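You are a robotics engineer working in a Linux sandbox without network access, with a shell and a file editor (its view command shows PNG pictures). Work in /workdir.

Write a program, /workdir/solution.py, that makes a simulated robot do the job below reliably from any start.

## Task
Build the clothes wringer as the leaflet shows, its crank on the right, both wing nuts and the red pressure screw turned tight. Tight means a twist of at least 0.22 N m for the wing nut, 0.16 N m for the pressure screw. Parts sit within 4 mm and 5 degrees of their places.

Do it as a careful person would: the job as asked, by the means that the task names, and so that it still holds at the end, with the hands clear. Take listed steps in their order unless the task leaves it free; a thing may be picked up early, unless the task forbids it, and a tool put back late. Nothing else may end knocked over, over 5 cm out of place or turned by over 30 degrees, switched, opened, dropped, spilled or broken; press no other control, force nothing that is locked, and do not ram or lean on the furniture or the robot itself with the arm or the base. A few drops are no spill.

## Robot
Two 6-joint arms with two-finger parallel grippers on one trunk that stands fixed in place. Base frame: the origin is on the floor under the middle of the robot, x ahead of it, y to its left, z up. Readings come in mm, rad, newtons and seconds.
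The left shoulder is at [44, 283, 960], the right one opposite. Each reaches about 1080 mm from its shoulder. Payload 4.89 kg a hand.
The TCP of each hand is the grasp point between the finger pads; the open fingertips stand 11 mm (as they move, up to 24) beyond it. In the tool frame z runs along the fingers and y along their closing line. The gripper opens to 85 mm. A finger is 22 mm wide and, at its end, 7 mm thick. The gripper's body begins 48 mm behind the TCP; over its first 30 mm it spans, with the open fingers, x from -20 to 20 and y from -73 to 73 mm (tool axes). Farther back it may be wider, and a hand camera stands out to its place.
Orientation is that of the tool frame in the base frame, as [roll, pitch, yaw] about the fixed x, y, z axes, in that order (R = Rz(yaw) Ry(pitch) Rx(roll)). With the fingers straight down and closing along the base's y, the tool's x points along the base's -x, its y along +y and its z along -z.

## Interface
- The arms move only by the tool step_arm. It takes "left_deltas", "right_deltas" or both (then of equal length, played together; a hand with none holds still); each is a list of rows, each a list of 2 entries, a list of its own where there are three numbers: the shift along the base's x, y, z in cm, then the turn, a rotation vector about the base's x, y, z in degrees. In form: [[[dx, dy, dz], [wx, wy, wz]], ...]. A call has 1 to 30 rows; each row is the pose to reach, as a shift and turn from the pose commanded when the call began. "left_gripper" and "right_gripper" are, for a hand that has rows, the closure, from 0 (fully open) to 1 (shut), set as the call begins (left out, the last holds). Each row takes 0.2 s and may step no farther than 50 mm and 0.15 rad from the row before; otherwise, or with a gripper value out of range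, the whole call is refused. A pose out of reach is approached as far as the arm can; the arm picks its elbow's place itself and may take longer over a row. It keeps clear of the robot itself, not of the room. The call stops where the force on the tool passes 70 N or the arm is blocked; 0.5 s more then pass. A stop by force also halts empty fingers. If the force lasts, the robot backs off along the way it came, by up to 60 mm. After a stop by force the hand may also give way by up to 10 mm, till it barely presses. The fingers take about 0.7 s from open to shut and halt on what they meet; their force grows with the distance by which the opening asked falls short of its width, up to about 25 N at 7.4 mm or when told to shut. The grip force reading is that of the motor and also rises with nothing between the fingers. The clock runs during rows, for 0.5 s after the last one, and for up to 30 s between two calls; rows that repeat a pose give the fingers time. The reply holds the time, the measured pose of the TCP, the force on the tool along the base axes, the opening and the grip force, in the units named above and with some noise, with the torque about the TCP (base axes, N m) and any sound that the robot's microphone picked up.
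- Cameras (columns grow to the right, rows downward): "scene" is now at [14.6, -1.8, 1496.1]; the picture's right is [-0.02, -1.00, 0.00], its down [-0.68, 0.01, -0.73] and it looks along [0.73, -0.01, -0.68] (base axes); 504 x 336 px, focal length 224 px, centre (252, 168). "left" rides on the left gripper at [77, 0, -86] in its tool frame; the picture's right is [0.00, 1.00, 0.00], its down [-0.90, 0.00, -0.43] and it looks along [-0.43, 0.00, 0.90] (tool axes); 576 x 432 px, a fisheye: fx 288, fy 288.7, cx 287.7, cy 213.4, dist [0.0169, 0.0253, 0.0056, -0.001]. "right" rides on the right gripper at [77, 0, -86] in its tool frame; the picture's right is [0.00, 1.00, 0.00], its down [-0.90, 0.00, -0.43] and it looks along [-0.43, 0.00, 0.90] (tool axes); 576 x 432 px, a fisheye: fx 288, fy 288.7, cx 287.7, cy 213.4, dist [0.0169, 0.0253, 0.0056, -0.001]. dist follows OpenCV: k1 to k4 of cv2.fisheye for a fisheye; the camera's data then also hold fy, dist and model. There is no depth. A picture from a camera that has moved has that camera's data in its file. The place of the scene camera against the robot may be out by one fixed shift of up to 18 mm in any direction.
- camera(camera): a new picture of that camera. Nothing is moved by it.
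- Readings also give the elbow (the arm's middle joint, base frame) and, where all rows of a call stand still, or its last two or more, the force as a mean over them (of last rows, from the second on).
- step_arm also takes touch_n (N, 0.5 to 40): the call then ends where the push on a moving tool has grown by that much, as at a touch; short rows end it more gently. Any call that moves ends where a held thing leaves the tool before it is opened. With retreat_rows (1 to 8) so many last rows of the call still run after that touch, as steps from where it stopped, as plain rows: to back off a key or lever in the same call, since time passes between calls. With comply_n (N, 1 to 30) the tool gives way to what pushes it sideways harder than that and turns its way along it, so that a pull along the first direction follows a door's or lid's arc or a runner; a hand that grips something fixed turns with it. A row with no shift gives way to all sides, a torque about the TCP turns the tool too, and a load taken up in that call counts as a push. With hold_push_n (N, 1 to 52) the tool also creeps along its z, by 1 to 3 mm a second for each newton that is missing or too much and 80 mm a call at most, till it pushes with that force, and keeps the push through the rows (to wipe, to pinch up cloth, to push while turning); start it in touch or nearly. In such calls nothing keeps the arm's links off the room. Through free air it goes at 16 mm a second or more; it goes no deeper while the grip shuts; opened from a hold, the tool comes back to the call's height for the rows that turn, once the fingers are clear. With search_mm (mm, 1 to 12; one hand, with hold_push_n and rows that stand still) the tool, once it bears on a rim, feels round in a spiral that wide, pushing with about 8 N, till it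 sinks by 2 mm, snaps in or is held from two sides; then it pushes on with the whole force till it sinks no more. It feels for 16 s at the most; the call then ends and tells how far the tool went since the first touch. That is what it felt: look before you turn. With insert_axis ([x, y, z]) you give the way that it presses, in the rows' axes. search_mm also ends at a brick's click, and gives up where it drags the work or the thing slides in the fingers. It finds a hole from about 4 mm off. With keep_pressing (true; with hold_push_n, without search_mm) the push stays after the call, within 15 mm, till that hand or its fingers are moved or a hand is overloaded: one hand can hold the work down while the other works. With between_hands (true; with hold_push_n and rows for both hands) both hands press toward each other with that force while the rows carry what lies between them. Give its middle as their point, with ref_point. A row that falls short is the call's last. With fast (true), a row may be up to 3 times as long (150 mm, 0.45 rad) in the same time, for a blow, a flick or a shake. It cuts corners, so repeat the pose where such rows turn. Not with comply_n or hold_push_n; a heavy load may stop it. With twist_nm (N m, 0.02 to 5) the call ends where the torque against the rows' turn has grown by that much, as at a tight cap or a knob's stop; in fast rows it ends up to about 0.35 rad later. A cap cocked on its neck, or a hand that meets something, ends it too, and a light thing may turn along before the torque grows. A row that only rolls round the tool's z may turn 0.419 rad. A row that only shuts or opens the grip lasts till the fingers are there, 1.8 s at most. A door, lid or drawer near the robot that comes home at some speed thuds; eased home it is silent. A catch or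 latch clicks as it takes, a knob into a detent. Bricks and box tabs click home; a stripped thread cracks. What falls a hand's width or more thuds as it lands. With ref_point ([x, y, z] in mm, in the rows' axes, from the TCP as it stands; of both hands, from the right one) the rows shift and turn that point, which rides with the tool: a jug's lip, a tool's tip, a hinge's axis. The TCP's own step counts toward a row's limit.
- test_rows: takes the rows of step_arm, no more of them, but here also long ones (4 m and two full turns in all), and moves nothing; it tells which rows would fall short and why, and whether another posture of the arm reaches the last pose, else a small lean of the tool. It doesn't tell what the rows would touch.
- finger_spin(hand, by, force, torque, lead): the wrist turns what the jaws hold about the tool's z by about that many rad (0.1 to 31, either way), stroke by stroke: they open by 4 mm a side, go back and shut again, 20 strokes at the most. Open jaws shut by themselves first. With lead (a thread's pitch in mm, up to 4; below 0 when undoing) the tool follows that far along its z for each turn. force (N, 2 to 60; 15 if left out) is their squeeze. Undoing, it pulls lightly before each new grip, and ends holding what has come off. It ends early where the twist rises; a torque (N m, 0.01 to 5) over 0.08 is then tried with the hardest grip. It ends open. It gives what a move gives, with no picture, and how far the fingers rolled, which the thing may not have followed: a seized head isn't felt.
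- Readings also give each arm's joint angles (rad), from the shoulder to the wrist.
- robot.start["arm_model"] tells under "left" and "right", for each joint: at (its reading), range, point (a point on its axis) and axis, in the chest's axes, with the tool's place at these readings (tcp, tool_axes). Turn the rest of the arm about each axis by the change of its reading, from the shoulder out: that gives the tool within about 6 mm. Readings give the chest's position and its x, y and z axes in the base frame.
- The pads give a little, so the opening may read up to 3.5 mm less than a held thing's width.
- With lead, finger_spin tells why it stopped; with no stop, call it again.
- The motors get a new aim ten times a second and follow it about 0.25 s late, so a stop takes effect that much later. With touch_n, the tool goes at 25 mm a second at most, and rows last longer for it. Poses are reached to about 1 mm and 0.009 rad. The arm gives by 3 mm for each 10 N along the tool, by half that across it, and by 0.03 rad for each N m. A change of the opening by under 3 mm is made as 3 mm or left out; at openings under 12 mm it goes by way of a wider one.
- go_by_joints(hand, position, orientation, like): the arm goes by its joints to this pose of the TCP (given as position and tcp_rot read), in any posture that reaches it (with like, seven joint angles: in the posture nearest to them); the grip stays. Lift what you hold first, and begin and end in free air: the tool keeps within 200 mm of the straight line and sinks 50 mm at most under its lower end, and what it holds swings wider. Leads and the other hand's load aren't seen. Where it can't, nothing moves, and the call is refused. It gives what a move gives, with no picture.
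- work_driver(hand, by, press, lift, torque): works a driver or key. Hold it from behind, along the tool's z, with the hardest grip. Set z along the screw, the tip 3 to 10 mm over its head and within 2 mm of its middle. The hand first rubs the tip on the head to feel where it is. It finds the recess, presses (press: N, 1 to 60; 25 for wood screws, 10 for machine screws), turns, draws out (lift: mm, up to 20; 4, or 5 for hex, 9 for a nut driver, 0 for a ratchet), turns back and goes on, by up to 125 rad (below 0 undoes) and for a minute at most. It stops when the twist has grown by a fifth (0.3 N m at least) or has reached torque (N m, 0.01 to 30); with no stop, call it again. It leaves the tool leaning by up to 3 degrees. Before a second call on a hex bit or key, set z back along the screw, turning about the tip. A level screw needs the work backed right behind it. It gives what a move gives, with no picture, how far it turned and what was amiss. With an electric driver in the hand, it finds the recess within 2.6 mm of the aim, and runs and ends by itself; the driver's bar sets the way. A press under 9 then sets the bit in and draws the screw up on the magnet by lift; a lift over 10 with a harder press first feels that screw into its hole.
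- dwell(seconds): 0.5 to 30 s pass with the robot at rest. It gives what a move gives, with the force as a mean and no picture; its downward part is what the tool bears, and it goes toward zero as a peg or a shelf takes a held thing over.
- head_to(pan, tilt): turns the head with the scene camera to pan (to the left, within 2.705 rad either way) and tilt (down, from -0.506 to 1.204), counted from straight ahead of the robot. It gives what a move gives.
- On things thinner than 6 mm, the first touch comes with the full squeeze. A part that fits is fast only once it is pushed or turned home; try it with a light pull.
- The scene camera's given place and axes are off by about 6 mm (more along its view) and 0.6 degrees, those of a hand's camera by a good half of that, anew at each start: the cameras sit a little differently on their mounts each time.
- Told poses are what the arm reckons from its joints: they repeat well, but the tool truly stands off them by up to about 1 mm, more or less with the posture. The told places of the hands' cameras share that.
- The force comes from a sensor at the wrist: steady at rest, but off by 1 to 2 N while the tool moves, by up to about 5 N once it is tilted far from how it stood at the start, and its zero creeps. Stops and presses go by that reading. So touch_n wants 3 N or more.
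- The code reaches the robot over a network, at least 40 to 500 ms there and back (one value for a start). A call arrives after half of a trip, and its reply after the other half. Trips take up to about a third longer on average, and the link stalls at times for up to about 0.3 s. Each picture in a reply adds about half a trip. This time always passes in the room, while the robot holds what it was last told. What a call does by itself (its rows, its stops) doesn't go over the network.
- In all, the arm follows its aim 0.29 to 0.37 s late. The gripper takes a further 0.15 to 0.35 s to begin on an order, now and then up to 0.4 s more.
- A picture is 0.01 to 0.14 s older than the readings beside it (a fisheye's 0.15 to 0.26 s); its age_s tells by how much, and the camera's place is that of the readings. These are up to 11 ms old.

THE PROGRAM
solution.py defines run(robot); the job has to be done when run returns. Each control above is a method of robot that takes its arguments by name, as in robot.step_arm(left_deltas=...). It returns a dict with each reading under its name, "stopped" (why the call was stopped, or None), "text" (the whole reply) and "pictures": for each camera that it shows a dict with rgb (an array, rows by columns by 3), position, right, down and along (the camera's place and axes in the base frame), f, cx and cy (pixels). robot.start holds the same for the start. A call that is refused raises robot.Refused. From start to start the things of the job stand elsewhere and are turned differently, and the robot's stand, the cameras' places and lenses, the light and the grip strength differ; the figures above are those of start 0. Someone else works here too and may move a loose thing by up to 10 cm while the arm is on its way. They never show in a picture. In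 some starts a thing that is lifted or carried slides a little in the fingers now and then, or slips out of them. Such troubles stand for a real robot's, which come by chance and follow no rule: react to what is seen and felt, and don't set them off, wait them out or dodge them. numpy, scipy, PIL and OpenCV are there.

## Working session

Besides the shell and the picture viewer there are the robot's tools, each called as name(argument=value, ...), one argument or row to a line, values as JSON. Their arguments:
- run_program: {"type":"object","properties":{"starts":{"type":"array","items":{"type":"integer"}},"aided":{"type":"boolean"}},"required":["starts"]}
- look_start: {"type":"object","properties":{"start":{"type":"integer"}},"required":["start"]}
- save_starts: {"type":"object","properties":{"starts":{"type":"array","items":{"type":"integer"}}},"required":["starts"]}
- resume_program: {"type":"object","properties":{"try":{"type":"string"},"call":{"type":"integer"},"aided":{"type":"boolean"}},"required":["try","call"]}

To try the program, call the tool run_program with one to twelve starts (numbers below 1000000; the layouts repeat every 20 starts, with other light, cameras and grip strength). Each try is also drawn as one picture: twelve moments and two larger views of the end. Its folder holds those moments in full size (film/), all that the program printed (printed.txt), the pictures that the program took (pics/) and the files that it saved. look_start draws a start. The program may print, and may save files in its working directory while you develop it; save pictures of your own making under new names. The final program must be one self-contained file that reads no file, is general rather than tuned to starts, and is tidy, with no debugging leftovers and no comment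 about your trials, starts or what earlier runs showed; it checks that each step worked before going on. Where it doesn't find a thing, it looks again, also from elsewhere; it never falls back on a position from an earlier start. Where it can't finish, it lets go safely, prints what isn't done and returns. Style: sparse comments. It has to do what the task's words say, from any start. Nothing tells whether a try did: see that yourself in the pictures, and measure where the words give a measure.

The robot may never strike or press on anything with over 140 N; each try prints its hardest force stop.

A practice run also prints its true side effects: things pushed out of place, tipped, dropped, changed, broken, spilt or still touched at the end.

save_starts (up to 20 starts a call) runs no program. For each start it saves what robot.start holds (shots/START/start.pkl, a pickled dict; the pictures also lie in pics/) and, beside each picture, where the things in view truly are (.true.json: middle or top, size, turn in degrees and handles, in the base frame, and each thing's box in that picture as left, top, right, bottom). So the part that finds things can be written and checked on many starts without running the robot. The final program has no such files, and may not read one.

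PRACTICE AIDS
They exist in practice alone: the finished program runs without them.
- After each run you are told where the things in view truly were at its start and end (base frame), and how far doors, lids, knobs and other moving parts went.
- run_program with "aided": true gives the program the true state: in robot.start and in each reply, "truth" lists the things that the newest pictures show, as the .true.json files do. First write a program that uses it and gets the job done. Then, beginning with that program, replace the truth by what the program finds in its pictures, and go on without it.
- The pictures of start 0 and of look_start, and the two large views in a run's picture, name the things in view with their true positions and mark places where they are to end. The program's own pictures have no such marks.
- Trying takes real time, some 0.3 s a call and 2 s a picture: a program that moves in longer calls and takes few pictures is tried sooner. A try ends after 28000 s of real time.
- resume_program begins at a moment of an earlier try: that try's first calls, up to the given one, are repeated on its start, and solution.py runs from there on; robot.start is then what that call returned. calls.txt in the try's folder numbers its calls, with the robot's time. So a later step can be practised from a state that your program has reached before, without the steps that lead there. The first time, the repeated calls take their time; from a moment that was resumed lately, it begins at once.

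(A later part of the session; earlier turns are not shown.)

run_program(
  starts=[44,45,46,47,50,57,59,42,43,49,53,56],
  aided=true,
)

```text
start 44: the program ran to its end; ended at 4594 s after 1963 calls; force stops 0; side effects: none; picture: runs/024_start44/film.png
truly, at the start (base frame, mm): wringer frame middle [947.0, -57.0, 855.0], turned -90.0 degrees; drip pan middle [861.0, 294.0, 756.0], turned 0.0 degrees; wooden bearing middle [789.0, 40.0, 760.0], turned -159.0 degrees; brass bearing middle [815.0, -213.0, 763.0], turned 0.0 degrees; wooden bearing middle [786.0, -119.0, 760.0], turned 52.0 degrees; brass bearing middle [838.0, -100.0, 763.0], turned 75.0 degrees; crank roller middle [893.0, -289.0, 771.0], turned 0.0 degrees; plain roller middle [861.0, 216.0, 771.0], turned 0.0 degrees; leaf spring middle [858.0, -333.0, 761.0], turned 0.0 degrees; top bar middle [887.0, 139.0, 766.0], turned 174.0 degrees; feed board middle [926.0, -440.0, 764.0], turned 168.0 degrees; wing nut middle [714.0, -11.0, 748.0], turned 164.0 degrees; wing nut middle [711.0, -79.0, 748.0], turned -24.0 degrees; pressure screw middle [695.0, -166.0, 749.0], turned 60.0 degrees
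truly, at the end (base frame, mm): wringer frame middle [947.0, -58.0, 855.0], turned -90.0 degrees; drip pan middle [947.0, -56.0, 778.0], turned -90.0 degrees; brass bearing middle [948.0, -168.0, 882.0], turned -90.0 degrees; wooden bearing middle [949.0, -167.0, 830.0], turned 90.0 degrees; brass bearing middle [947.0, 52.0, 882.0], turned 90.0 degrees; crank roller middle [943.0, -88.0, 809.0], turned -90.0 degrees; plain roller middle [947.0, -58.0, 873.0], turned 90.0 degrees; leaf spring middle [947.0, -57.0, 908.0], turned 90.0 degrees; top bar middle [947.0, -58.0, 939.0], turned 90.0 degrees; feed board middle [899.0, -57.0, 863.0], turned -90.0 degrees; wing nut middle [933.0, 52.0, 959.0], turned 30.0 degrees; pressure screw middle [947.0, -58.0, 948.0], turned 76.0 degrees
truly, parts that move: red mailer left inner wall turns from 90 (shut) to 0 (open) degrees: 0 at the start, 0 to 0 on the way, 0 at the end; red mailer left wall top turns from 90 (shut) to 0 (open) degrees: 0 at the start, 0 to 0 on the way, 0 at the end; red mailer left outer wall turns from 90 (shut) to 0 (open) degrees: -0 at the start, -0 to -0 on the way, -0 at the end
END drip(0 2 778)/0/0 bras(1 -110 882)/0/0 wood(2 -109 830)/0/0 bras(0 110 882)/0/0 cran(-4 -30 809)/0/11 plai(0 0 873)/0/34 leaf(0 1 908)/0/0 top (0 0 939)/0/0 feed(-48 1 863)/0/15 wing(-14 110 959)/-60/0 wing(16 -110 959)/7/0 pres(0 0 948)/-14/0
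reached step 13 time 4593.7 setbacks 7

start 45: the program ran to its end; ended at 622 s after 269 calls; force stops 0; side effects: none; picture: runs/024_start45/film.png
truly, at the start (base frame, mm): wringer frame middle [985.0, -140.0, 855.0], turned -91.0 degrees; drip pan middle [890.0, 215.0, 756.0], turned -5.0 degrees; wooden bearing middle [847.0, -52.0, 760.0], turned 106.0 degrees; brass bearing middle [765.0, -40.0, 763.0], turned 65.0 degrees; wooden bearing middle [848.0, -240.0, 760.0], turned -161.0 degrees; brass bearing middle [776.0, -292.0, 763.0], turned 0.0 degrees; crank roller middle [923.0, -370.0, 771.0], turned -1.0 degrees; plain roller middle [907.0, 136.0, 771.0], turned -1.0 degrees; leaf spring middle [888.0, -412.0, 761.0], turned -1.0 degrees; top bar middle [847.0, 77.0, 766.0], turned 1.0 degrees; feed board middle [891.0, -508.0, 766.0], turned 172.0 degrees; wing nut middle [857.0, -133.0, 755.0], turned -1.0 degrees; wing nut middle [804.0, -175.0, 759.0], turned -1.0 degrees; pressure screw middle [749.0, -213.0, 753.0], turned -1.0 degrees; red mailer left inner wall middle [890.0, -608.0, 741.0], turned to 0.0 degrees (shut 90.0, open 0.0); red mailer left front ear middle [805.0, -691.0, 741.0], turned to -0.0 degrees (shut 90.0, open 0.0)
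truly, at the end (base frame, mm): wringer frame middle [985.0, -140.0, 855.0], turned -91.0 degrees; drip pan middle [985.0, -140.0, 778.0], turned -92.0 degrees; wooden bearing middle [988.0, -30.0, 830.0], turned 89.0 degrees; brass bearing middle [765.0, -40.0, 763.0], turned 65.0 degrees; wooden bearing middle [983.0, -250.0, 830.0], turned 89.0 degrees; brass bearing middle [776.0, -292.0, 763.0], turned 0.0 degrees; crank roller middle [980.0, -168.0, 809.0], turned -91.0 degrees; plain roller middle [900.0, 110.0, 768.0], turned -6.0 degrees; leaf spring middle [888.0, -412.0, 761.0], turned -1.0 degrees; top bar middle [846.0, 72.0, 766.0], turned -6.0 degrees; feed board middle [891.0, -508.0, 766.0], turned 172.0 degrees; wing nut middle [857.0, -133.0, 755.0], turned -1.0 degrees; wing nut middle [804.0, -175.0, 759.0], turned -1.0 degrees; pressure screw middle [749.0, -213.0, 753.0], turned -1.0 degrees
truly, parts that move: red mailer left inner wall turns from 90 (shut) to 0 (open) degrees: 0 at the start, 0 to 0 on the way, 0 at the end; red mailer left front ear turns from 90 (shut) to 0 (open) degrees: -0 at the start, -0 to -0 on the way, -0 at the end; red mailer left wall top turns from 90 (shut) to 0 (open) degrees: 0 at the start, 0 to 0 on the way, 0 at the end
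267 614s FAILED there is no way to take the plain roller
END drip(0 0 778)/-1/0 wood(1 110 830)/0/0 bras(-222 96 763)/-24/0 wood(-0 -110 830)/0/0 bras(-206 -156 763)/-89/0 cran(-5 -28 809)/0/10 plai(-89 248 768)/85/145 leaf(-92 -274 761)/-90/0 top (-143 210 766)/85/0 feed(-88 -370 766)/83/0 wing(-128 5 755)/-90/115 wing(-180 -38 759)/-90/0 pres(-235 -77 753)/-90/90
reached step 4 time 621.7 setbacks 9

start 46: the program ran to its end; ended at 2969 s after 1317 calls; force stops 0; side effects: none; picture: runs/024_start46/film.png
truly, at the start (base frame, mm): wringer frame middle [841.0, -11.0, 855.0], turned -89.0 degrees; drip pan middle [753.0, 373.0, 756.0], turned -20.0 degrees; wooden bearing middle [664.0, 75.0, 760.0], turned -133.0 degrees; brass bearing middle [629.0, -121.0, 763.0], turned -52.0 degrees; wooden bearing middle [700.0, 20.0, 760.0], turned 10.0 degrees; brass bearing middle [592.0, 79.0, 754.0], turned -120.0 degrees; crank roller middle [788.0, -243.0, 771.0], turned 1.0 degrees; plain roller middle [753.0, 262.0, 771.0], turned 1.0 degrees; leaf spring middle [754.0, -287.0, 761.0], turned 1.0 degrees; top bar middle [749.0, 183.0, 766.0], turned 1.0 degrees; feed board middle [755.0, -362.0, 766.0], turned 1.0 degrees; wing nut middle [610.0, 4.0, 748.0], turned 132.0 degrees; wing nut middle [734.0, -66.0, 755.0], turned -105.0 degrees; pressure screw middle [670.0, -165.0, 758.0], turned -20.0 degrees; red mailer left inner wall middle [740.0, -508.0, 741.0], turned to 0.0 degrees (shut 90.0, open 0.0); wringer parts board middle [781.0, -11.0, 764.0], turned -89.0 degrees
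truly, at the end (base frame, mm): wringer frame middle [841.0, -10.0, 855.0], turned -89.0 degrees; drip pan middle [841.0, -12.0, 778.0], turned 90.0 degrees; brass bearing middle [843.0, -121.0, 882.0], turned -89.0 degrees; wooden bearing middle [841.0, 100.0, 830.0], turned -89.0 degrees; brass bearing middle [840.0, 99.0, 882.0], turned -89.0 degrees; crank roller middle [838.0, -41.0, 809.0], turned -89.0 degrees; plain roller middle [841.0, -10.0, 873.0], turned -89.0 degrees; leaf spring middle [841.0, -10.0, 908.0], turned -89.0 degrees; top bar middle [842.0, -10.0, 939.0], turned 91.0 degrees; feed board middle [794.0, -11.0, 855.0], turned -89.0 degrees; wing nut middle [858.0, -120.0, 959.0], turned 80.0 degrees; wing nut middle [826.0, 99.0, 959.0], turned 41.0 degrees; pressure screw middle [842.0, -10.0, 948.0], turned 107.0 degrees; red mailer left front ear middle [655.0, -591.0, 741.0], turned to -0.0 degrees (shut 90.0, open 0.0); red mailer left inner wall middle [740.0, -508.0, 741.0], turned to 0.0 degrees (shut 90.0, open 0.0); red mailer left wall top middle [740.0, -543.0, 741.0], turned to 0.0 degrees (shut 90.0, open 0.0)
truly, parts that move: red mailer left inner wall turns from 90 (shut) to 0 (open) degrees: 0 at the start, 0 to 0 on the way, 0 at the end; red mailer left wall top turns from 90 (shut) to 0 (open) degrees: 0 at the start, 0 to 0 on the way, 0 at the end; red mailer left front ear turns from 90 (shut) to 0 (open) degrees: -0 at the start, -0 to -0 on the way, -0 at the end
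reached step 13 time 2969.0 setbacks 1

start 47: the program ran to its end; ended at 3803 s after 1778 calls; force stops 0; side effects: none; picture: runs/024_start47/film.png
truly, at the start (base frame, mm): wringer frame middle [931.0, 113.0, 855.0], turned -91.0 degrees; drip pan middle [833.0, 491.0, 756.0], turned 169.0 degrees; wooden bearing middle [707.0, -35.0, 760.0], turned -128.0 degrees; brass bearing middle [753.0, -33.0, 763.0], turned 92.0 degrees; wooden bearing middle [719.0, 203.0, 760.0], turned 152.0 degrees; brass bearing middle [785.0, 185.0, 763.0], turned -132.0 degrees; crank roller middle [872.0, -118.0, 771.0], turned -1.0 degrees; plain roller middle [850.0, 388.0, 771.0], turned -1.0 degrees; leaf spring middle [837.0, -161.0, 761.0], turned -1.0 degrees; top bar middle [844.0, 309.0, 766.0], turned -1.0 degrees; feed board middle [836.0, -236.0, 766.0], turned -1.0 degrees; wing nut middle [801.0, 133.0, 755.0], turned -75.0 degrees; wing nut middle [700.0, 86.0, 750.0], turned -103.0 degrees; pressure screw middle [752.0, 53.0, 758.0], turned 86.0 degrees
truly, at the end (base frame, mm): wringer frame middle [933.0, 113.0, 855.0], turned -92.0 degrees; drip pan middle [933.0, 114.0, 778.0], turned -92.0 degrees; brass bearing middle [930.0, 3.0, 882.0], turned 88.0 degrees; wooden bearing middle [938.0, 223.0, 830.0], turned -92.0 degrees; brass bearing middle [937.0, 223.0, 882.0], turned -92.0 degrees; crank roller middle [928.0, 84.0, 809.0], turned -92.0 degrees; plain roller middle [933.0, 113.0, 873.0], turned -92.0 degrees; leaf spring middle [933.0, 113.0, 908.0], turned -92.0 degrees; top bar middle [933.0, 112.0, 939.0], turned -92.0 degrees; feed board middle [886.0, 114.0, 855.0], turned -92.0 degrees; wing nut middle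 [923.0, 224.0, 959.0], turned 23.0 degrees; wing nut middle [944.0, 3.0, 959.0], turned 57.0 degrees; pressure screw middle [933.0, 112.0, 948.0], turned 133.0 degrees; red mailer left front ear middle [755.0, -491.0, 741.0], turned to -0.0 degrees (shut 90.0, open 0.0)
truly, parts that move: red mailer left inner wall turns from 90 (shut) to 0 (open) degrees: 0 at the start, 0 to 0 on the way, 0 at the end; red mailer left front ear turns from 90 (shut) to 0 (open) degrees: -0 at the start, -0 to -0 on the way, -0 at the end; red mailer left wall top turns from 90 (shut) to 0 (open) degrees: 0 at the start, 0 to 0 on the way, 0 at the end; red mailer left outer wall turns from 90 (shut) to 0 (open) degrees: -0 at the start, -0 to -0 on the way, -0 at the end
END drip(-0 1 778)/0/0 wood(1 -110 830)/0/0 bras(1 -110 882)/0/0 wood(1 110 830)/0/0 bras(0 110 882)/0/0 cran(-4 -29 809)/0/10 plai(0 0 873)/0/57 leaf(0 0 908)/0/0 top (0 -1 939)/0/0 feed(-47 -1 855)/0/0 wing(-14 111 959)/-65/0 wing(15 -110 959)/-31/0 pres(0 -1 948)/45/0
reached step 13 time 3802.7 setbacks 3

start 50: the program ran to its end; ended at 3316 s after 1658 calls; force stops 0; side effects: none; picture: runs/024_start50/film.png
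truly, at the start (base frame, mm): wringer frame middle [937.0, 105.0, 855.0], turned -89.0 degrees; drip pan middle [847.0, 456.0, 756.0], turned 1.0 degrees; wooden bearing middle [738.0, 242.0, 760.0], turned 38.0 degrees; brass bearing middle [791.0, 205.0, 763.0], turned 168.0 degrees; wooden bearing middle [782.0, 80.0, 760.0], turned 61.0 degrees; brass bearing middle [784.0, -46.0, 763.0], turned -34.0 degrees; crank roller middle [885.0, -127.0, 771.0], turned 1.0 degrees; plain roller middle [848.0, 378.0, 771.0], turned 1.0 degrees; leaf spring middle [851.0, -171.0, 761.0], turned 1.0 degrees; top bar middle [845.0, 299.0, 766.0], turned 1.0 degrees; feed board middle [821.0, -299.0, 761.0], turned -22.0 degrees; wing nut middle [690.0, 115.0, 747.0], turned 49.0 degrees; wing nut middle [697.0, 20.0, 746.0], turned -128.0 degrees; pressure screw middle [872.0, -53.0, 758.0], turned -177.0 degrees
truly, at the end (base frame, mm): wringer frame middle [937.0, 105.0, 855.0], turned -89.0 degrees; drip pan middle [937.0, 106.0, 778.0], turned 91.0 degrees; brass bearing middle [937.0, 215.0, 882.0], turned 91.0 degrees; wooden bearing middle [939.0, -5.0, 830.0], turned 91.0 degrees; brass bearing middle [940.0, -5.0, 882.0], turned -89.0 degrees; crank roller middle [933.0, 75.0, 810.0], turned -89.0 degrees; plain roller middle [939.0, 104.0, 873.0], turned 91.0 degrees; leaf spring middle [939.0, 106.0, 908.0], turned -89.0 degrees; top bar middle [938.0, 105.0, 939.0], turned -89.0 degrees; feed board middle [891.0, 105.0, 855.0], turned -89.0 degrees; wing nut middle [922.0, 215.0, 959.0], turned 47.0 degrees; wing nut middle [954.0, -5.0, 959.0], turned 129.0 degrees; pressure screw middle [938.0, 105.0, 948.0], turned 105.0 degrees; red mailer left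 front ear middle [755.0, -491.0, 742.0], turned to 0.0 degrees (shut 90.0, open 0.0)
truly, parts that move: red mailer left inner wall turns from 90 (shut) to 0 (open) degrees: 0 at the start, 0 to 0 on the way, 0 at the end; red mailer left front ear turns from 90 (shut) to 0 (open) degrees: -0 at the start, -0 to -0 on the way, 0 at the end; red mailer left wall top turns from 90 (shut) to 0 (open) degrees: 0 at the start, 0 to 0 on the way, -0 at the end; red mailer left outer wall turns from 90 (shut) to 0 (open) degrees: -0 at the start, -0 to -0 on the way, 0 at the end
END drip(0 1 778)/0/0 wood(1 110 830)/0/0 bras(2 110 882)/0/0 wood(0 -110 830)/0/0 bras(1 -110 882)/0/0 cran(-5 -30 810)/0/12 plai(2 -1 873)/0/11 leaf(2 1 908)/0/0 top (1 -0 939)/0/0 feed(-46 1 855)/0/0 wing(-13 110 959)/-44/0 wing(15 -110 959)/38/0 pres(1 -0 948)/14/0
reached step 13 time 3315.6 setbacks 5

start 57: the program ran to its end; ended at 3620 s after 1497 calls; force stops 0; side effects: none; picture: runs/024_start57/film.png
truly, at the start (base frame, mm): wringer frame middle [839.0, -72.0, 855.0], turned -90.0 degrees; drip pan middle [755.0, 280.0, 756.0], turned 0.0 degrees; wooden bearing middle [593.0, 93.0, 751.0], turned 22.0 degrees; brass bearing middle [589.0, -89.0, 753.0], turned -169.0 degrees; wooden bearing middle [597.0, 13.0, 755.0], turned -149.0 degrees; brass bearing middle [654.0, -141.0, 763.0], turned 156.0 degrees; crank roller middle [783.0, -304.0, 771.0], turned 0.0 degrees; plain roller middle [755.0, 202.0, 771.0], turned 0.0 degrees; leaf spring middle [749.0, -347.0, 761.0], turned 0.0 degrees; top bar middle [750.0, 123.0, 766.0], turned 0.0 degrees; feed board middle [748.0, -422.0, 766.0], turned 0.0 degrees; wing nut middle [721.0, -12.0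, 755.0], turned 26.0 degrees; wing nut middle [708.0, -73.0, 755.0], turned 174.0 degrees; pressure screw middle [653.0, -215.0, 758.0], turned -84.0 degrees; red mailer left inner wall middle [740.0, -558.0, 741.0], turned to 0.0 degrees (shut 90.0, open 0.0)
truly, at the end (base frame, mm): wringer frame middle [840.0, -72.0, 855.0], turned -90.0 degrees; drip pan middle [842.0, -73.0, 778.0], turned 90.0 degrees; brass bearing middle [840.0, -181.0, 882.0], turned 90.0 degrees; wooden bearing middle [841.0, 38.0, 830.0], turned 90.0 degrees; brass bearing middle [841.0, 38.0, 882.0], turned -90.0 degrees; crank roller middle [834.0, -101.0, 810.0], turned -90.0 degrees; plain roller middle [841.0, -72.0, 873.0], turned 90.0 degrees; leaf spring middle [840.0, -72.0, 908.0], turned -90.0 degrees; top bar middle [841.0, -72.0, 939.0], turned 90.0 degrees; feed board middle [790.0, -71.0, 864.0], turned -90.0 degrees; wing nut middle [827.0, 38.0, 959.0], turned 45.0 degrees; wing nut middle [855.0, -182.0, 959.0], turned 74.0 degrees; pressure screw middle [841.0, -72.0, 948.0], turned 104.0 degrees; red mailer left front ear middle [655.0, -641.0, 741.0], turned to -0.0 degrees (shut 90.0, open 0.0); red mailer left inner wall middle [740.0, -558.0, 741.0], turned to 0.0 degrees (shut 90.0, open 0.0); red mailer left wall top middle [740.0, -593.0, 741.0], turned to 0.0 degrees (shut 90.0, open 0.0)
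truly, parts that move: red mailer left inner wall turns from 90 (shut) to 0 (open) degrees: 0 at the start, 0 to 0 on the way, 0 at the end; red mailer left front ear turns from 90 (shut) to 0 (open) degrees: -0 at the start, -0 to -0 on the way, -0 at the end; red mailer left wall top turns from 90 (shut) to 0 (open) degrees: 0 at the start, 0 to 0 on the way, 0 at the end; red mailer left outer wall turns from 90 (shut) to 0 (open) degrees: -0 at the start, -0 to -0 on the way, -0 at the end; red mailer left lid wing turns from 90 (shut) to 0 (open) degrees: 0 at the start, 0 to 0 on the way, 0 at the end; red mailer left back ear turns from 90 (shut) to 0 (open) degrees: 0 at the start, 0 to 0 on the way, 0 at the end
END drip(2 -1 778)/0/0 wood(0 -110 830)/0/0 bras(0 -109 882)/0/0 wood(1 110 830)/0/0 bras(1 110 882)/0/0 cran(-6 -29 810)/0/12 plai(1 0 873)/0/11 leaf(0 0 908)/0/0 top (1 0 939)/0/0 feed(-50 1 864)/0/25 wing(-13 110 959)/-45/0 wing(15 -110 959)/-16/0 pres(1 0 948)/14/0
reached step 13 time 3620.2 setbacks 5

start 59: the program ran to its end; ended at 3387 s after 1711 calls; force stops 0; side effects: none; picture: runs/024_start59/film.png
truly, at the start (base frame, mm): wringer frame middle [935.0, -10.0, 855.0], turned -90.0 degrees; drip pan middle [934.0, 384.0, 756.0], turned 17.0 degrees; wooden bearing middle [802.0, 398.0, 751.0], turned 179.0 degrees; brass bearing middle [839.0, -107.0, 763.0], turned 96.0 degrees; wooden bearing middle [827.0, -149.0, 760.0], turned 4.0 degrees; brass bearing middle [694.0, 16.0, 758.0], turned -14.0 degrees; crank roller middle [879.0, -242.0, 771.0], turned 0.0 degrees; plain roller middle [848.0, 277.0, 769.0], turned -172.0 degrees; leaf spring middle [845.0, -285.0, 761.0], turned 0.0 degrees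; top bar middle [845.0, 185.0, 766.0], turned 0.0 degrees; feed board middle [930.0, -346.0, 766.0], turned 4.0 degrees; wing nut middle [755.0, 43.0, 755.0], turned -96.0 degrees; wing nut middle [737.0, -65.0, 755.0], turned 38.0 degrees; pressure screw middle [722.0, -144.0, 758.0], turned -139.0 degrees; red mailer left inner wall middle [840.0, -508.0, 741.0], turned to 0.0 degrees (shut 90.0, open 0.0); red mailer left wall top middle [840.0, -543.0, 741.0], turned to 0.0 degrees (shut 90.0, open 0.0)
truly, at the end (base frame, mm): wringer frame middle [934.0, -12.0, 855.0], turned -90.0 degrees; drip pan middle [935.0, -9.0, 778.0], turned 90.0 degrees; wooden bearing middle [934.0, -121.0, 830.0], turned -90.0 degrees; brass bearing middle [936.0, 99.0, 882.0], turned 90.0 degrees; wooden bearing middle [935.0, 98.0, 830.0], turned -90.0 degrees; brass bearing middle [935.0, -121.0, 882.0], turned -90.0 degrees; crank roller middle [929.0, -41.0, 810.0], turned -90.0 degrees; plain roller middle [936.0, -11.0, 873.0], turned 90.0 degrees; leaf spring middle [936.0, -11.0, 908.0], turned 90.0 degrees; top bar middle [935.0, -12.0, 939.0], turned -91.0 degrees; feed board middle [889.0, -12.0, 855.0], turned -90.0 degrees; wing nut middle [921.0, 98.0, 959.0], turned 97.0 degrees; wing nut middle [949.0, -122.0, 959.0], turned 74.0 degrees; pressure screw middle [935.0, -12.0, 948.0], turned 104.0 degrees; red mailer left front ear middle [755.0, -591.0, 741.0], turned to -0.0 degrees (shut 90.0, open 0.0)
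truly, parts that move: red mailer left inner wall turns from 90 (shut) to 0 (open) degrees: 0 at the start, 0 to 0 on the way, 0 at the end; red mailer left wall top turns from 90 (shut) to 0 (open) degrees: 0 at the start, 0 to 0 on the way, 0 at the end; red mailer left front ear turns from 90 (shut) to 0 (open) degrees: -0 at the start, -0 to -0 on the way, -0 at the end; red mailer left outer wall turns from 90 (shut) to 0 (open) degrees: -0 at the start, -0 to -0 on the way, -0 at the end; red mailer left back ear turns from 90 (shut) to 0 (open) degrees: 0 at the start, 0 to 0 on the way, 0 at the end
END drip(1 3 778)/0/0 wood(0 -109 830)/0/0 bras(2 111 882)/0/0 wood(1 110 830)/0/0 bras(1 -109 882)/0/0 cran(-5 -29 810)/0/12 plai(2 1 873)/0/11 leaf(2 1 908)/0/0 top (1 0 939)/-1/0 feed(-45 0 855)/0/0 wing(-13 110 959)/7/0 wing(15 -110 959)/-16/0 pres(1 0 948)/14/0
reached step 13 time 3386.3 setbacks 0

start 42: the program ran to its end; ended at 3081 s after 1381 calls; force stops 0; side effects: none; picture: runs/024_start42/film.png
truly, at the start (base frame, mm): wringer frame middle [785.0, 92.0, 855.0], turned -91.0 degrees; drip pan middle [706.0, 445.0, 756.0], turned -1.0 degrees; wooden bearing middle [547.0, 230.0, 755.0], turned -145.0 degrees; brass bearing middle [686.0, 138.0, 763.0], turned 167.0 degrees; wooden bearing middle [603.0, 174.0, 760.0], turned -96.0 degrees; brass bearing middle [611.0, 57.0, 763.0], turned -173.0 degrees; crank roller middle [726.0, -139.0, 771.0], turned -1.0 degrees; plain roller middle [705.0, 367.0, 771.0], turned -1.0 degrees; leaf spring middle [691.0, -182.0, 761.0], turned -1.0 degrees; top bar middle [699.0, 288.0, 766.0], turned -1.0 degrees; feed board middle [672.0, -300.0, 761.0], turned 13.0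 degrees; wing nut middle [623.0, 117.0, 755.0], turned 66.0 degrees; wing nut middle [545.0, 64.0, 747.0], turned 35.0 degrees; pressure screw middle [669.0, 36.0, 758.0], turned 63.0 degrees; red mailer left inner wall middle [690.0, -408.0, 741.0], turned to 0.0 degrees (shut 90.0, open 0.0); red mailer left wall top middle [690.0, -443.0, 741.0], turned to 0.0 degrees (shut 90.0, open 0.0)
truly, at the end (base frame, mm): wringer frame middle [786.0, 92.0, 855.0], turned -91.0 degrees; drip pan middle [786.0, 92.0, 778.0], turned 89.0 degrees; wooden bearing middle [785.0, -18.0, 830.0], turned -91.0 degrees; brass bearing middle [788.0, 202.0, 882.0], turned -91.0 degrees; wooden bearing middle [789.0, 201.0, 830.0], turned -91.0 degrees; brass bearing middle [784.0, -19.0, 882.0], turned 89.0 degrees; crank roller middle [781.0, 62.0, 809.0], turned -91.0 degrees; plain roller middle [786.0, 92.0, 873.0], turned 89.0 degrees; leaf spring middle [786.0, 91.0, 908.0], turned 89.0 degrees; top bar middle [787.0, 92.0, 939.0], turned 89.0 degrees; feed board middle [740.0, 93.0, 855.0], turned -91.0 degrees; wing nut middle [774.0, 202.0, 959.0], turned 28.0 degrees; wing nut middle [799.0, -19.0, 959.0], turned 71.0 degrees; pressure screw middle [787.0, 92.0, 948.0], turned 104.0 degrees; red mailer left front ear middle [605.0, -491.0, 741.0], turned to -0.0 degrees (shut 90.0, open 0.0); red mailer left wall top middle [690.0, -443.0, 741.0], turned to 0.0 degrees (shut 90.0, open 0.0)
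truly, parts that move: red mailer left inner wall turns from 90 (shut) to 0 (open) degrees: 0 at the start, 0 to 0 on the way, 0 at the end; red mailer left wall top turns from 90 (shut) to 0 (open) degrees: 0 at the start, 0 to 0 on the way, 0 at the end; red mailer left front ear turns from 90 (shut) to 0 (open) degrees: -0 at the start, -0 to -0 on the way, -0 at the end; red mailer left outer wall turns from 90 (shut) to 0 (open) degrees: -0 at the start, -0 to -0 on the way, -0 at the end; red mailer front wall turns from 90 (shut) to 0 (open) degrees: 0 at the start, 0 to 0 on the way, 0 at the end
reached step 13 time 3080.2 setbacks 4

start 43: the program ran to its end; ended at 2920 s after 1345 calls; force stops 0; side effects: none; picture: runs/024_start43/film.png
truly, at the start (base frame, mm): wringer frame middle [835.0, 40.0, 855.0], turned -90.0 degrees; drip pan middle [783.0, 425.0, 756.0], turned -19.0 degrees; wooden bearing middle [591.0, 211.0, 751.0], turned -110.0 degrees; brass bearing middle [711.0, -90.0, 763.0], turned 77.0 degrees; wooden bearing middle [711.0, -26.0, 760.0], turned 72.0 degrees; brass bearing middle [660.0, 151.0, 763.0], turned 142.0 degrees; crank roller middle [779.0, -192.0, 771.0], turned 0.0 degrees; plain roller middle [750.0, 314.0, 771.0], turned 0.0 degrees; leaf spring middle [745.0, -235.0, 761.0], turned 0.0 degrees; top bar middle [816.0, 231.0, 766.0], turned 1.0 degrees; feed board middle [704.0, -330.0, 766.0], turned -158.0 degrees; wing nut middle [730.0, 84.0, 755.0], turned -122.0 degrees; wing nut middle [674.0, 40.0, 755.0], turned -80.0 degrees; pressure screw middle [624.0, -110.0, 758.0], turned 13.0 degrees; red mailer left inner wall middle [740.0, -458.0, 741.0], turned to 0.0 degrees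 (shut 90.0, open 0.0); red mailer left wall top middle [740.0, -493.0, 741.0], turned to 0.0 degrees (shut 90.0, open 0.0)
truly, at the end (base frame, mm): wringer frame middle [835.0, 39.0, 855.0], turned -90.0 degrees; drip pan middle [835.0, 39.0, 778.0], turned -90.0 degrees; wooden bearing middle [836.0, -71.0, 830.0], turned -90.0 degrees; brass bearing middle [836.0, -70.0, 882.0], turned 90.0 degrees; wooden bearing middle [836.0, 150.0, 830.0], turned 90.0 degrees; brass bearing middle [836.0, 149.0, 882.0], turned 90.0 degrees; crank roller middle [831.0, 10.0, 809.0], turned -90.0 degrees; plain roller middle [836.0, 39.0, 873.0], turned 90.0 degrees; leaf spring middle [836.0, 39.0, 908.0], turned -90.0 degrees; top bar middle [836.0, 39.0, 939.0], turned -90.0 degrees; feed board middle [789.0, 40.0, 855.0], turned -90.0 degrees; wing nut middle [822.0, 149.0, 959.0], turned 57.0 degrees; wing nut middle [850.0, -71.0, 959.0], turned 77.0 degrees; pressure screw middle [836.0, 39.0, 948.0], turned 134.0 degrees; red mailer left front ear middle [655.0, -541.0, 741.0], turned to -0.0 degrees (shut 90.0, open 0.0); red mailer left inner wall middle [740.0, -458.0, 741.0], turned to 0.0 degrees (shut 90.0, open 0.0)
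truly, parts that move: red mailer left inner wall turns from 90 (shut) to 0 (open) degrees: 0 at the start, 0 to 0 on the way, 0 at the end; red mailer left wall top turns from 90 (shut) to 0 (open) degrees: 0 at the start, 0 to 0 on the way, 0 at the end; red mailer left front ear turns from 90 (shut) to 0 (open) degrees: -0 at the start, -0 to -0 on the way, -0 at the end
END drip(0 0 778)/0/0 wood(1 -110 830)/0/0 bras(1 -109 882)/0/0 wood(1 111 830)/0/0 bras(1 110 882)/0/0 cran(-4 -29 809)/0/11 plai(1 0 873)/0/11 leaf(1 0 908)/0/0 top (1 0 939)/0/0 feed(-46 1 855)/0/0 wing(-13 110 959)/-33/0 wing(15 -110 959)/-13/0 pres(1 0 948)/44/0
reached step 13 time 2920.3 setbacks 3

start 49: the program ran to its end; ended at 3038 s after 1199 calls; force stops 0; side effects: none; picture: runs/024_start49/film.png
truly, at the start (base frame, mm): wringer frame middle [789.0, 12.0, 855.0], turned -90.0 degrees; drip pan middle [785.0, 361.0, 756.0], turned 5.0 degrees; wooden bearing middle [659.0, -41.0, 760.0], turned -142.0 degrees; brass bearing middle [616.0, 83.0, 763.0], turned 32.0 degrees; wooden bearing middle [596.0, 132.0, 760.0], turned -30.0 degrees; brass bearing middle [542.0, -113.0, 754.0], turned -78.0 degrees; crank roller middle [733.0, -219.0, 771.0], turned 0.0 degrees; plain roller middle [704.0, 286.0, 771.0], turned 0.0 degrees; leaf spring middle [699.0, -263.0, 761.0], turned 0.0 degrees; top bar middle [703.0, 223.0, 766.0], turned -177.0 degrees; feed board middle [643.0, -325.0, 766.0], turned 4.0 degrees; wing nut middle [571.0, 39.0, 755.0], turned -101.0 degrees; wing nut middle [577.0, -59.0, 755.0], turned -11.0 degrees; pressure screw middle [609.0, -98.0, 780.0], turned 0.0 degrees; red mailer left inner wall middle [690.0, -458.0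, 741.0], turned to 0.0 degrees (shut 90.0, open 0.0); red mailer left wall top middle [690.0, -493.0, 741.0], turned to 0.0 degrees (shut 90.0, open 0.0)
truly, at the end (base frame, mm): wringer frame middle [789.0, 12.0, 855.0], turned -90.0 degrees; drip pan middle [790.0, 13.0, 778.0], turned 90.0 degrees; wooden bearing middle [790.0, -98.0, 830.0], turned -90.0 degrees; brass bearing middle [791.0, 122.0, 882.0], turned 90.0 degrees; wooden bearing middle [790.0, 122.0, 830.0], turned -90.0 degrees; brass bearing middle [790.0, -97.0, 882.0], turned -90.0 degrees; crank roller middle [784.0, -18.0, 810.0], turned -90.0 degrees; plain roller middle [791.0, 12.0, 873.0], turned -90.0 degrees; leaf spring middle [791.0, 12.0, 908.0], turned 90.0 degrees; top bar middle [791.0, 12.0, 939.0], turned -90.0 degrees; feed board middle [744.0, 13.0, 855.0], turned -90.0 degrees; wing nut middle [776.0, 122.0, 959.0], turned 45.0 degrees; wing nut middle [804.0, -98.0, 959.0], turned 89.0 degrees; pressure screw middle [791.0, 12.0, 948.0], turned 120.0 degrees; red mailer left front ear middle [605.0, -541.0, 741.0], turned to -0.0 degrees (shut 90.0, open 0.0); red mailer left inner wall middle [690.0, -458.0, 741.0], turned to 0.0 degrees (shut 90.0, open 0.0)
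truly, parts that move: red mailer left inner wall turns from 90 (shut) to 0 (open) degrees: 0 at the start, 0 to 0 on the way, 0 at the end; red mailer left wall top turns from 90 (shut) to 0 (open) degrees: 0 at the start, 0 to 0 on the way, 0 at the end; red mailer left front ear turns from 90 (shut) to 0 (open) degrees: -0 at the start, -0 to -0 on the way, -0 at the end; red mailer left outer wall turns from 90 (shut) to 0 (open) degrees: -0 at the start, -0 to -0 on the way, -0 at the end
END drip(1 1 778)/0/0 wood(1 -110 830)/0/0 bras(2 110 882)/0/0 wood(1 110 830)/0/0 bras(1 -109 882)/0/0 cran(-5 -30 810)/0/12 plai(2 0 873)/0/33 leaf(2 0 908)/0/0 top (2 0 939)/0/0 feed(-45 1 855)/0/0 wing(-13 110 959)/-45/0 wing(15 -110 959)/-1/0 pres(2 0 948)/30/0
reached step 13 time 3037.6 setbacks 1

start 53: the program ran to its end; ended at 3171 s after 1438 calls; force stops 0; side effects: none; picture: runs/024_start53/film.png
truly, at the start (base frame, mm): wringer frame middle [889.0, 6.0, 855.0], turned -90.0 degrees; drip pan middle [828.0, 389.0, 756.0], turned -15.0 degrees; wooden bearing middle [729.0, 122.0, 760.0], turned -9.0 degrees; brass bearing middle [643.0, -24.0, 754.0], turned -140.0 degrees; wooden bearing middle [771.0, 25.0, 760.0], turned -130.0 degrees; brass bearing middle [768.0, -46.0, 763.0], turned -15.0 degrees; crank roller middle [832.0, -225.0, 771.0], turned 0.0 degrees; plain roller middle [806.0, 281.0, 771.0], turned 0.0 degrees; leaf spring middle [797.0, -268.0, 761.0], turned 0.0 degrees; top bar middle [800.0, 202.0, 766.0], turned 0.0 degrees; feed board middle [802.0, -384.0, 760.0], turned 3.0 degrees; wing nut middle [703.0, 57.0, 755.0], turned 114.0 degrees; wing nut middle [698.0, -58.0, 755.0], turned -23.0 degrees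; pressure screw middle [763.0, -135.0, 758.0], turned -166.0 degrees; wringer parts board middle [829.0, 7.0, 764.0], turned -90.0 degrees; red mailer left inner wall middle [790.0, -508.0, 741.0], turned to 0.0 degrees (shut 90.0, open 0.0)
truly, at the end (base frame, mm): wringer frame middle [890.0, 6.0, 855.0], turned -91.0 degrees; drip pan middle [891.0, 7.0, 778.0], turned 89.0 degrees; wooden bearing middle [890.0, -104.0, 830.0], turned -91.0 degrees; brass bearing middle [889.0, -105.0, 882.0], turned -91.0 degrees; wooden bearing middle [892.0, 116.0, 830.0], turned -91.0 degrees; brass bearing middle [892.0, 116.0, 882.0], turned 89.0 degrees; crank roller middle [886.0, -24.0, 809.0], turned -91.0 degrees; plain roller middle [890.0, 5.0, 873.0], turned 89.0 degrees; leaf spring middle [890.0, 6.0, 908.0], turned 89.0 degrees; top bar middle [891.0, 6.0, 939.0], turned 89.0 degrees; feed board middle [844.0, 7.0, 855.0], turned -90.0 degrees; wing nut middle [877.0, 116.0, 959.0], turned 25.0 degrees; wing nut middle [904.0, -104.0, 959.0], turned 85.0 degrees; pressure screw middle [891.0, 6.0, 948.0], turned 72.0 degrees; red mailer left front ear middle [705.0, -591.0, 741.0], turned to -0.0 degrees (shut 90.0, open 0.0)
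truly, parts that move: red mailer left inner wall turns from 90 (shut) to 0 (open) degrees: 0 at the start, 0 to 0 on the way, 0 at the end; red mailer left front ear turns from 90 (shut) to 0 (open) degrees: -0 at the start, -0 to -0 on the way, -0 at the end; red mailer left wall top turns from 90 (shut) to 0 (open) degrees: 0 at the start, 0 to 0 on the way, 0 at the end; red mailer left outer wall turns from 90 (shut) to 0 (open) degrees: -0 at the start, -0 to -0 on the way, -0 at the end
END drip(1 1 778)/0/0 wood(2 -110 830)/0/0 bras(1 -111 882)/0/1 wood(0 110 830)/0/0 bras(0 110 882)/0/1 cran(-3 -30 809)/0/11 plai(0 -1 873)/0/12 leaf(0 0 908)/0/1 top (1 0 939)/0/0 feed(-46 0 855)/1/0 wing(-15 110 959)/-64/0 wing(16 -110 959)/-4/0 pres(1 0 948)/-17/0
reached step 13 time 3171.2 setbacks 2

start 56: the program ran to its end; ended at 3297 s after 1524 calls; force stops 0; side effects: none; picture: runs/024_start56/film.png
truly, at the start (base frame, mm): wringer frame middle [831.0, 11.0, 855.0], turned -90.0 degrees; drip pan middle [782.0, 365.0, 756.0], turned -178.0 degrees; wooden bearing middle [668.0, 43.0, 760.0], turned 146.0 degrees; brass bearing middle [737.0, -56.0, 763.0], turned -1.0 degrees; wooden bearing middle [596.0, -14.0, 757.0], turned -137.0 degrees; brass bearing middle [613.0, 100.0, 763.0], turned 166.0 degrees; crank roller middle [776.0, -220.0, 771.0], turned 0.0 degrees; plain roller middle [746.0, 285.0, 771.0], turned 0.0 degrees; leaf spring middle [741.0, -264.0, 761.0], turned 0.0 degrees; top bar middle [741.0, 206.0, 766.0], turned 0.0 degrees; feed board middle [675.0, -319.0, 766.0], turned 2.0 degrees; wing nut middle [593.0, 41.0, 747.0], turned -155.0 degrees; wing nut middle [702.0, -7.0, 755.0], turned 77.0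 degrees; pressure screw middle [592.0, -102.0, 750.0], turned 18.0 degrees; red mailer left inner wall middle [740.0, -458.0, 741.0], turned to 0.0 degrees (shut 90.0, open 0.0); red mailer left front ear middle [655.0, -541.0, 741.0], turned to -0.0 degrees (shut 90.0, open 0.0)
truly, at the end (base frame, mm): wringer frame middle [832.0, 11.0, 855.0], turned -90.0 degrees; drip pan middle [833.0, 11.0, 778.0], turned -90.0 degrees; wooden bearing middle [834.0, 121.0, 830.0], turned 90.0 degrees; brass bearing middle [833.0, 121.0, 882.0], turned 90.0 degrees; wooden bearing middle [833.0, -99.0, 830.0], turned 90.0 degrees; brass bearing middle [832.0, -99.0, 882.0], turned -90.0 degrees; crank roller middle [828.0, -18.0, 809.0], turned -90.0 degrees; plain roller middle [832.0, 12.0, 873.0], turned -90.0 degrees; leaf spring middle [833.0, 11.0, 908.0], turned 90.0 degrees; top bar middle [833.0, 10.0, 939.0], turned -90.0 degrees; feed board middle [786.0, 12.0, 855.0], turned -90.0 degrees; wing nut middle [847.0, -99.0, 959.0], turned 67.0 degrees; wing nut middle [819.0, 121.0, 959.0], turned -25.0 degrees; pressure screw middle [833.0, 10.0, 948.0], turned 104.0 degrees; red mailer left front ear middle [655.0, -541.0, 741.0], turned to -0.0 degrees (shut 90.0, open 0.0); red mailer left inner wall middle [740.0, -458.0, 741.0], turned to 0.0 degrees (shut 90.0, open 0.0)
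truly, parts that move: red mailer left inner wall turns from 90 (shut) to 0 (open) degrees: 0 at the start, 0 to 0 on the way, 0 at the end; red mailer left front ear turns from 90 (shut) to 0 (open) degrees: -0 at the start, -0 to -0 on the way, -0 at the end; red mailer left wall top turns from 90 (shut) to 0 (open) degrees: 0 at the start, 0 to 0 on the way, 0 at the end
END drip(1 0 778)/0/0 wood(2 110 830)/0/0 bras(1 110 882)/0/0 wood(1 -110 830)/0/0 bras(0 -110 882)/0/0 cran(-4 -29 809)/0/10 plai(0 1 873)/0/34 leaf(1 0 908)/0/0 top (1 -1 939)/0/0 feed(-46 1 855)/0/0 wing(15 -110 959)/-23/0 wing(-13 110 959)/65/0 pres(1 -1 948)/14/0
reached step 13 time 3296.7 setbacks 2
```

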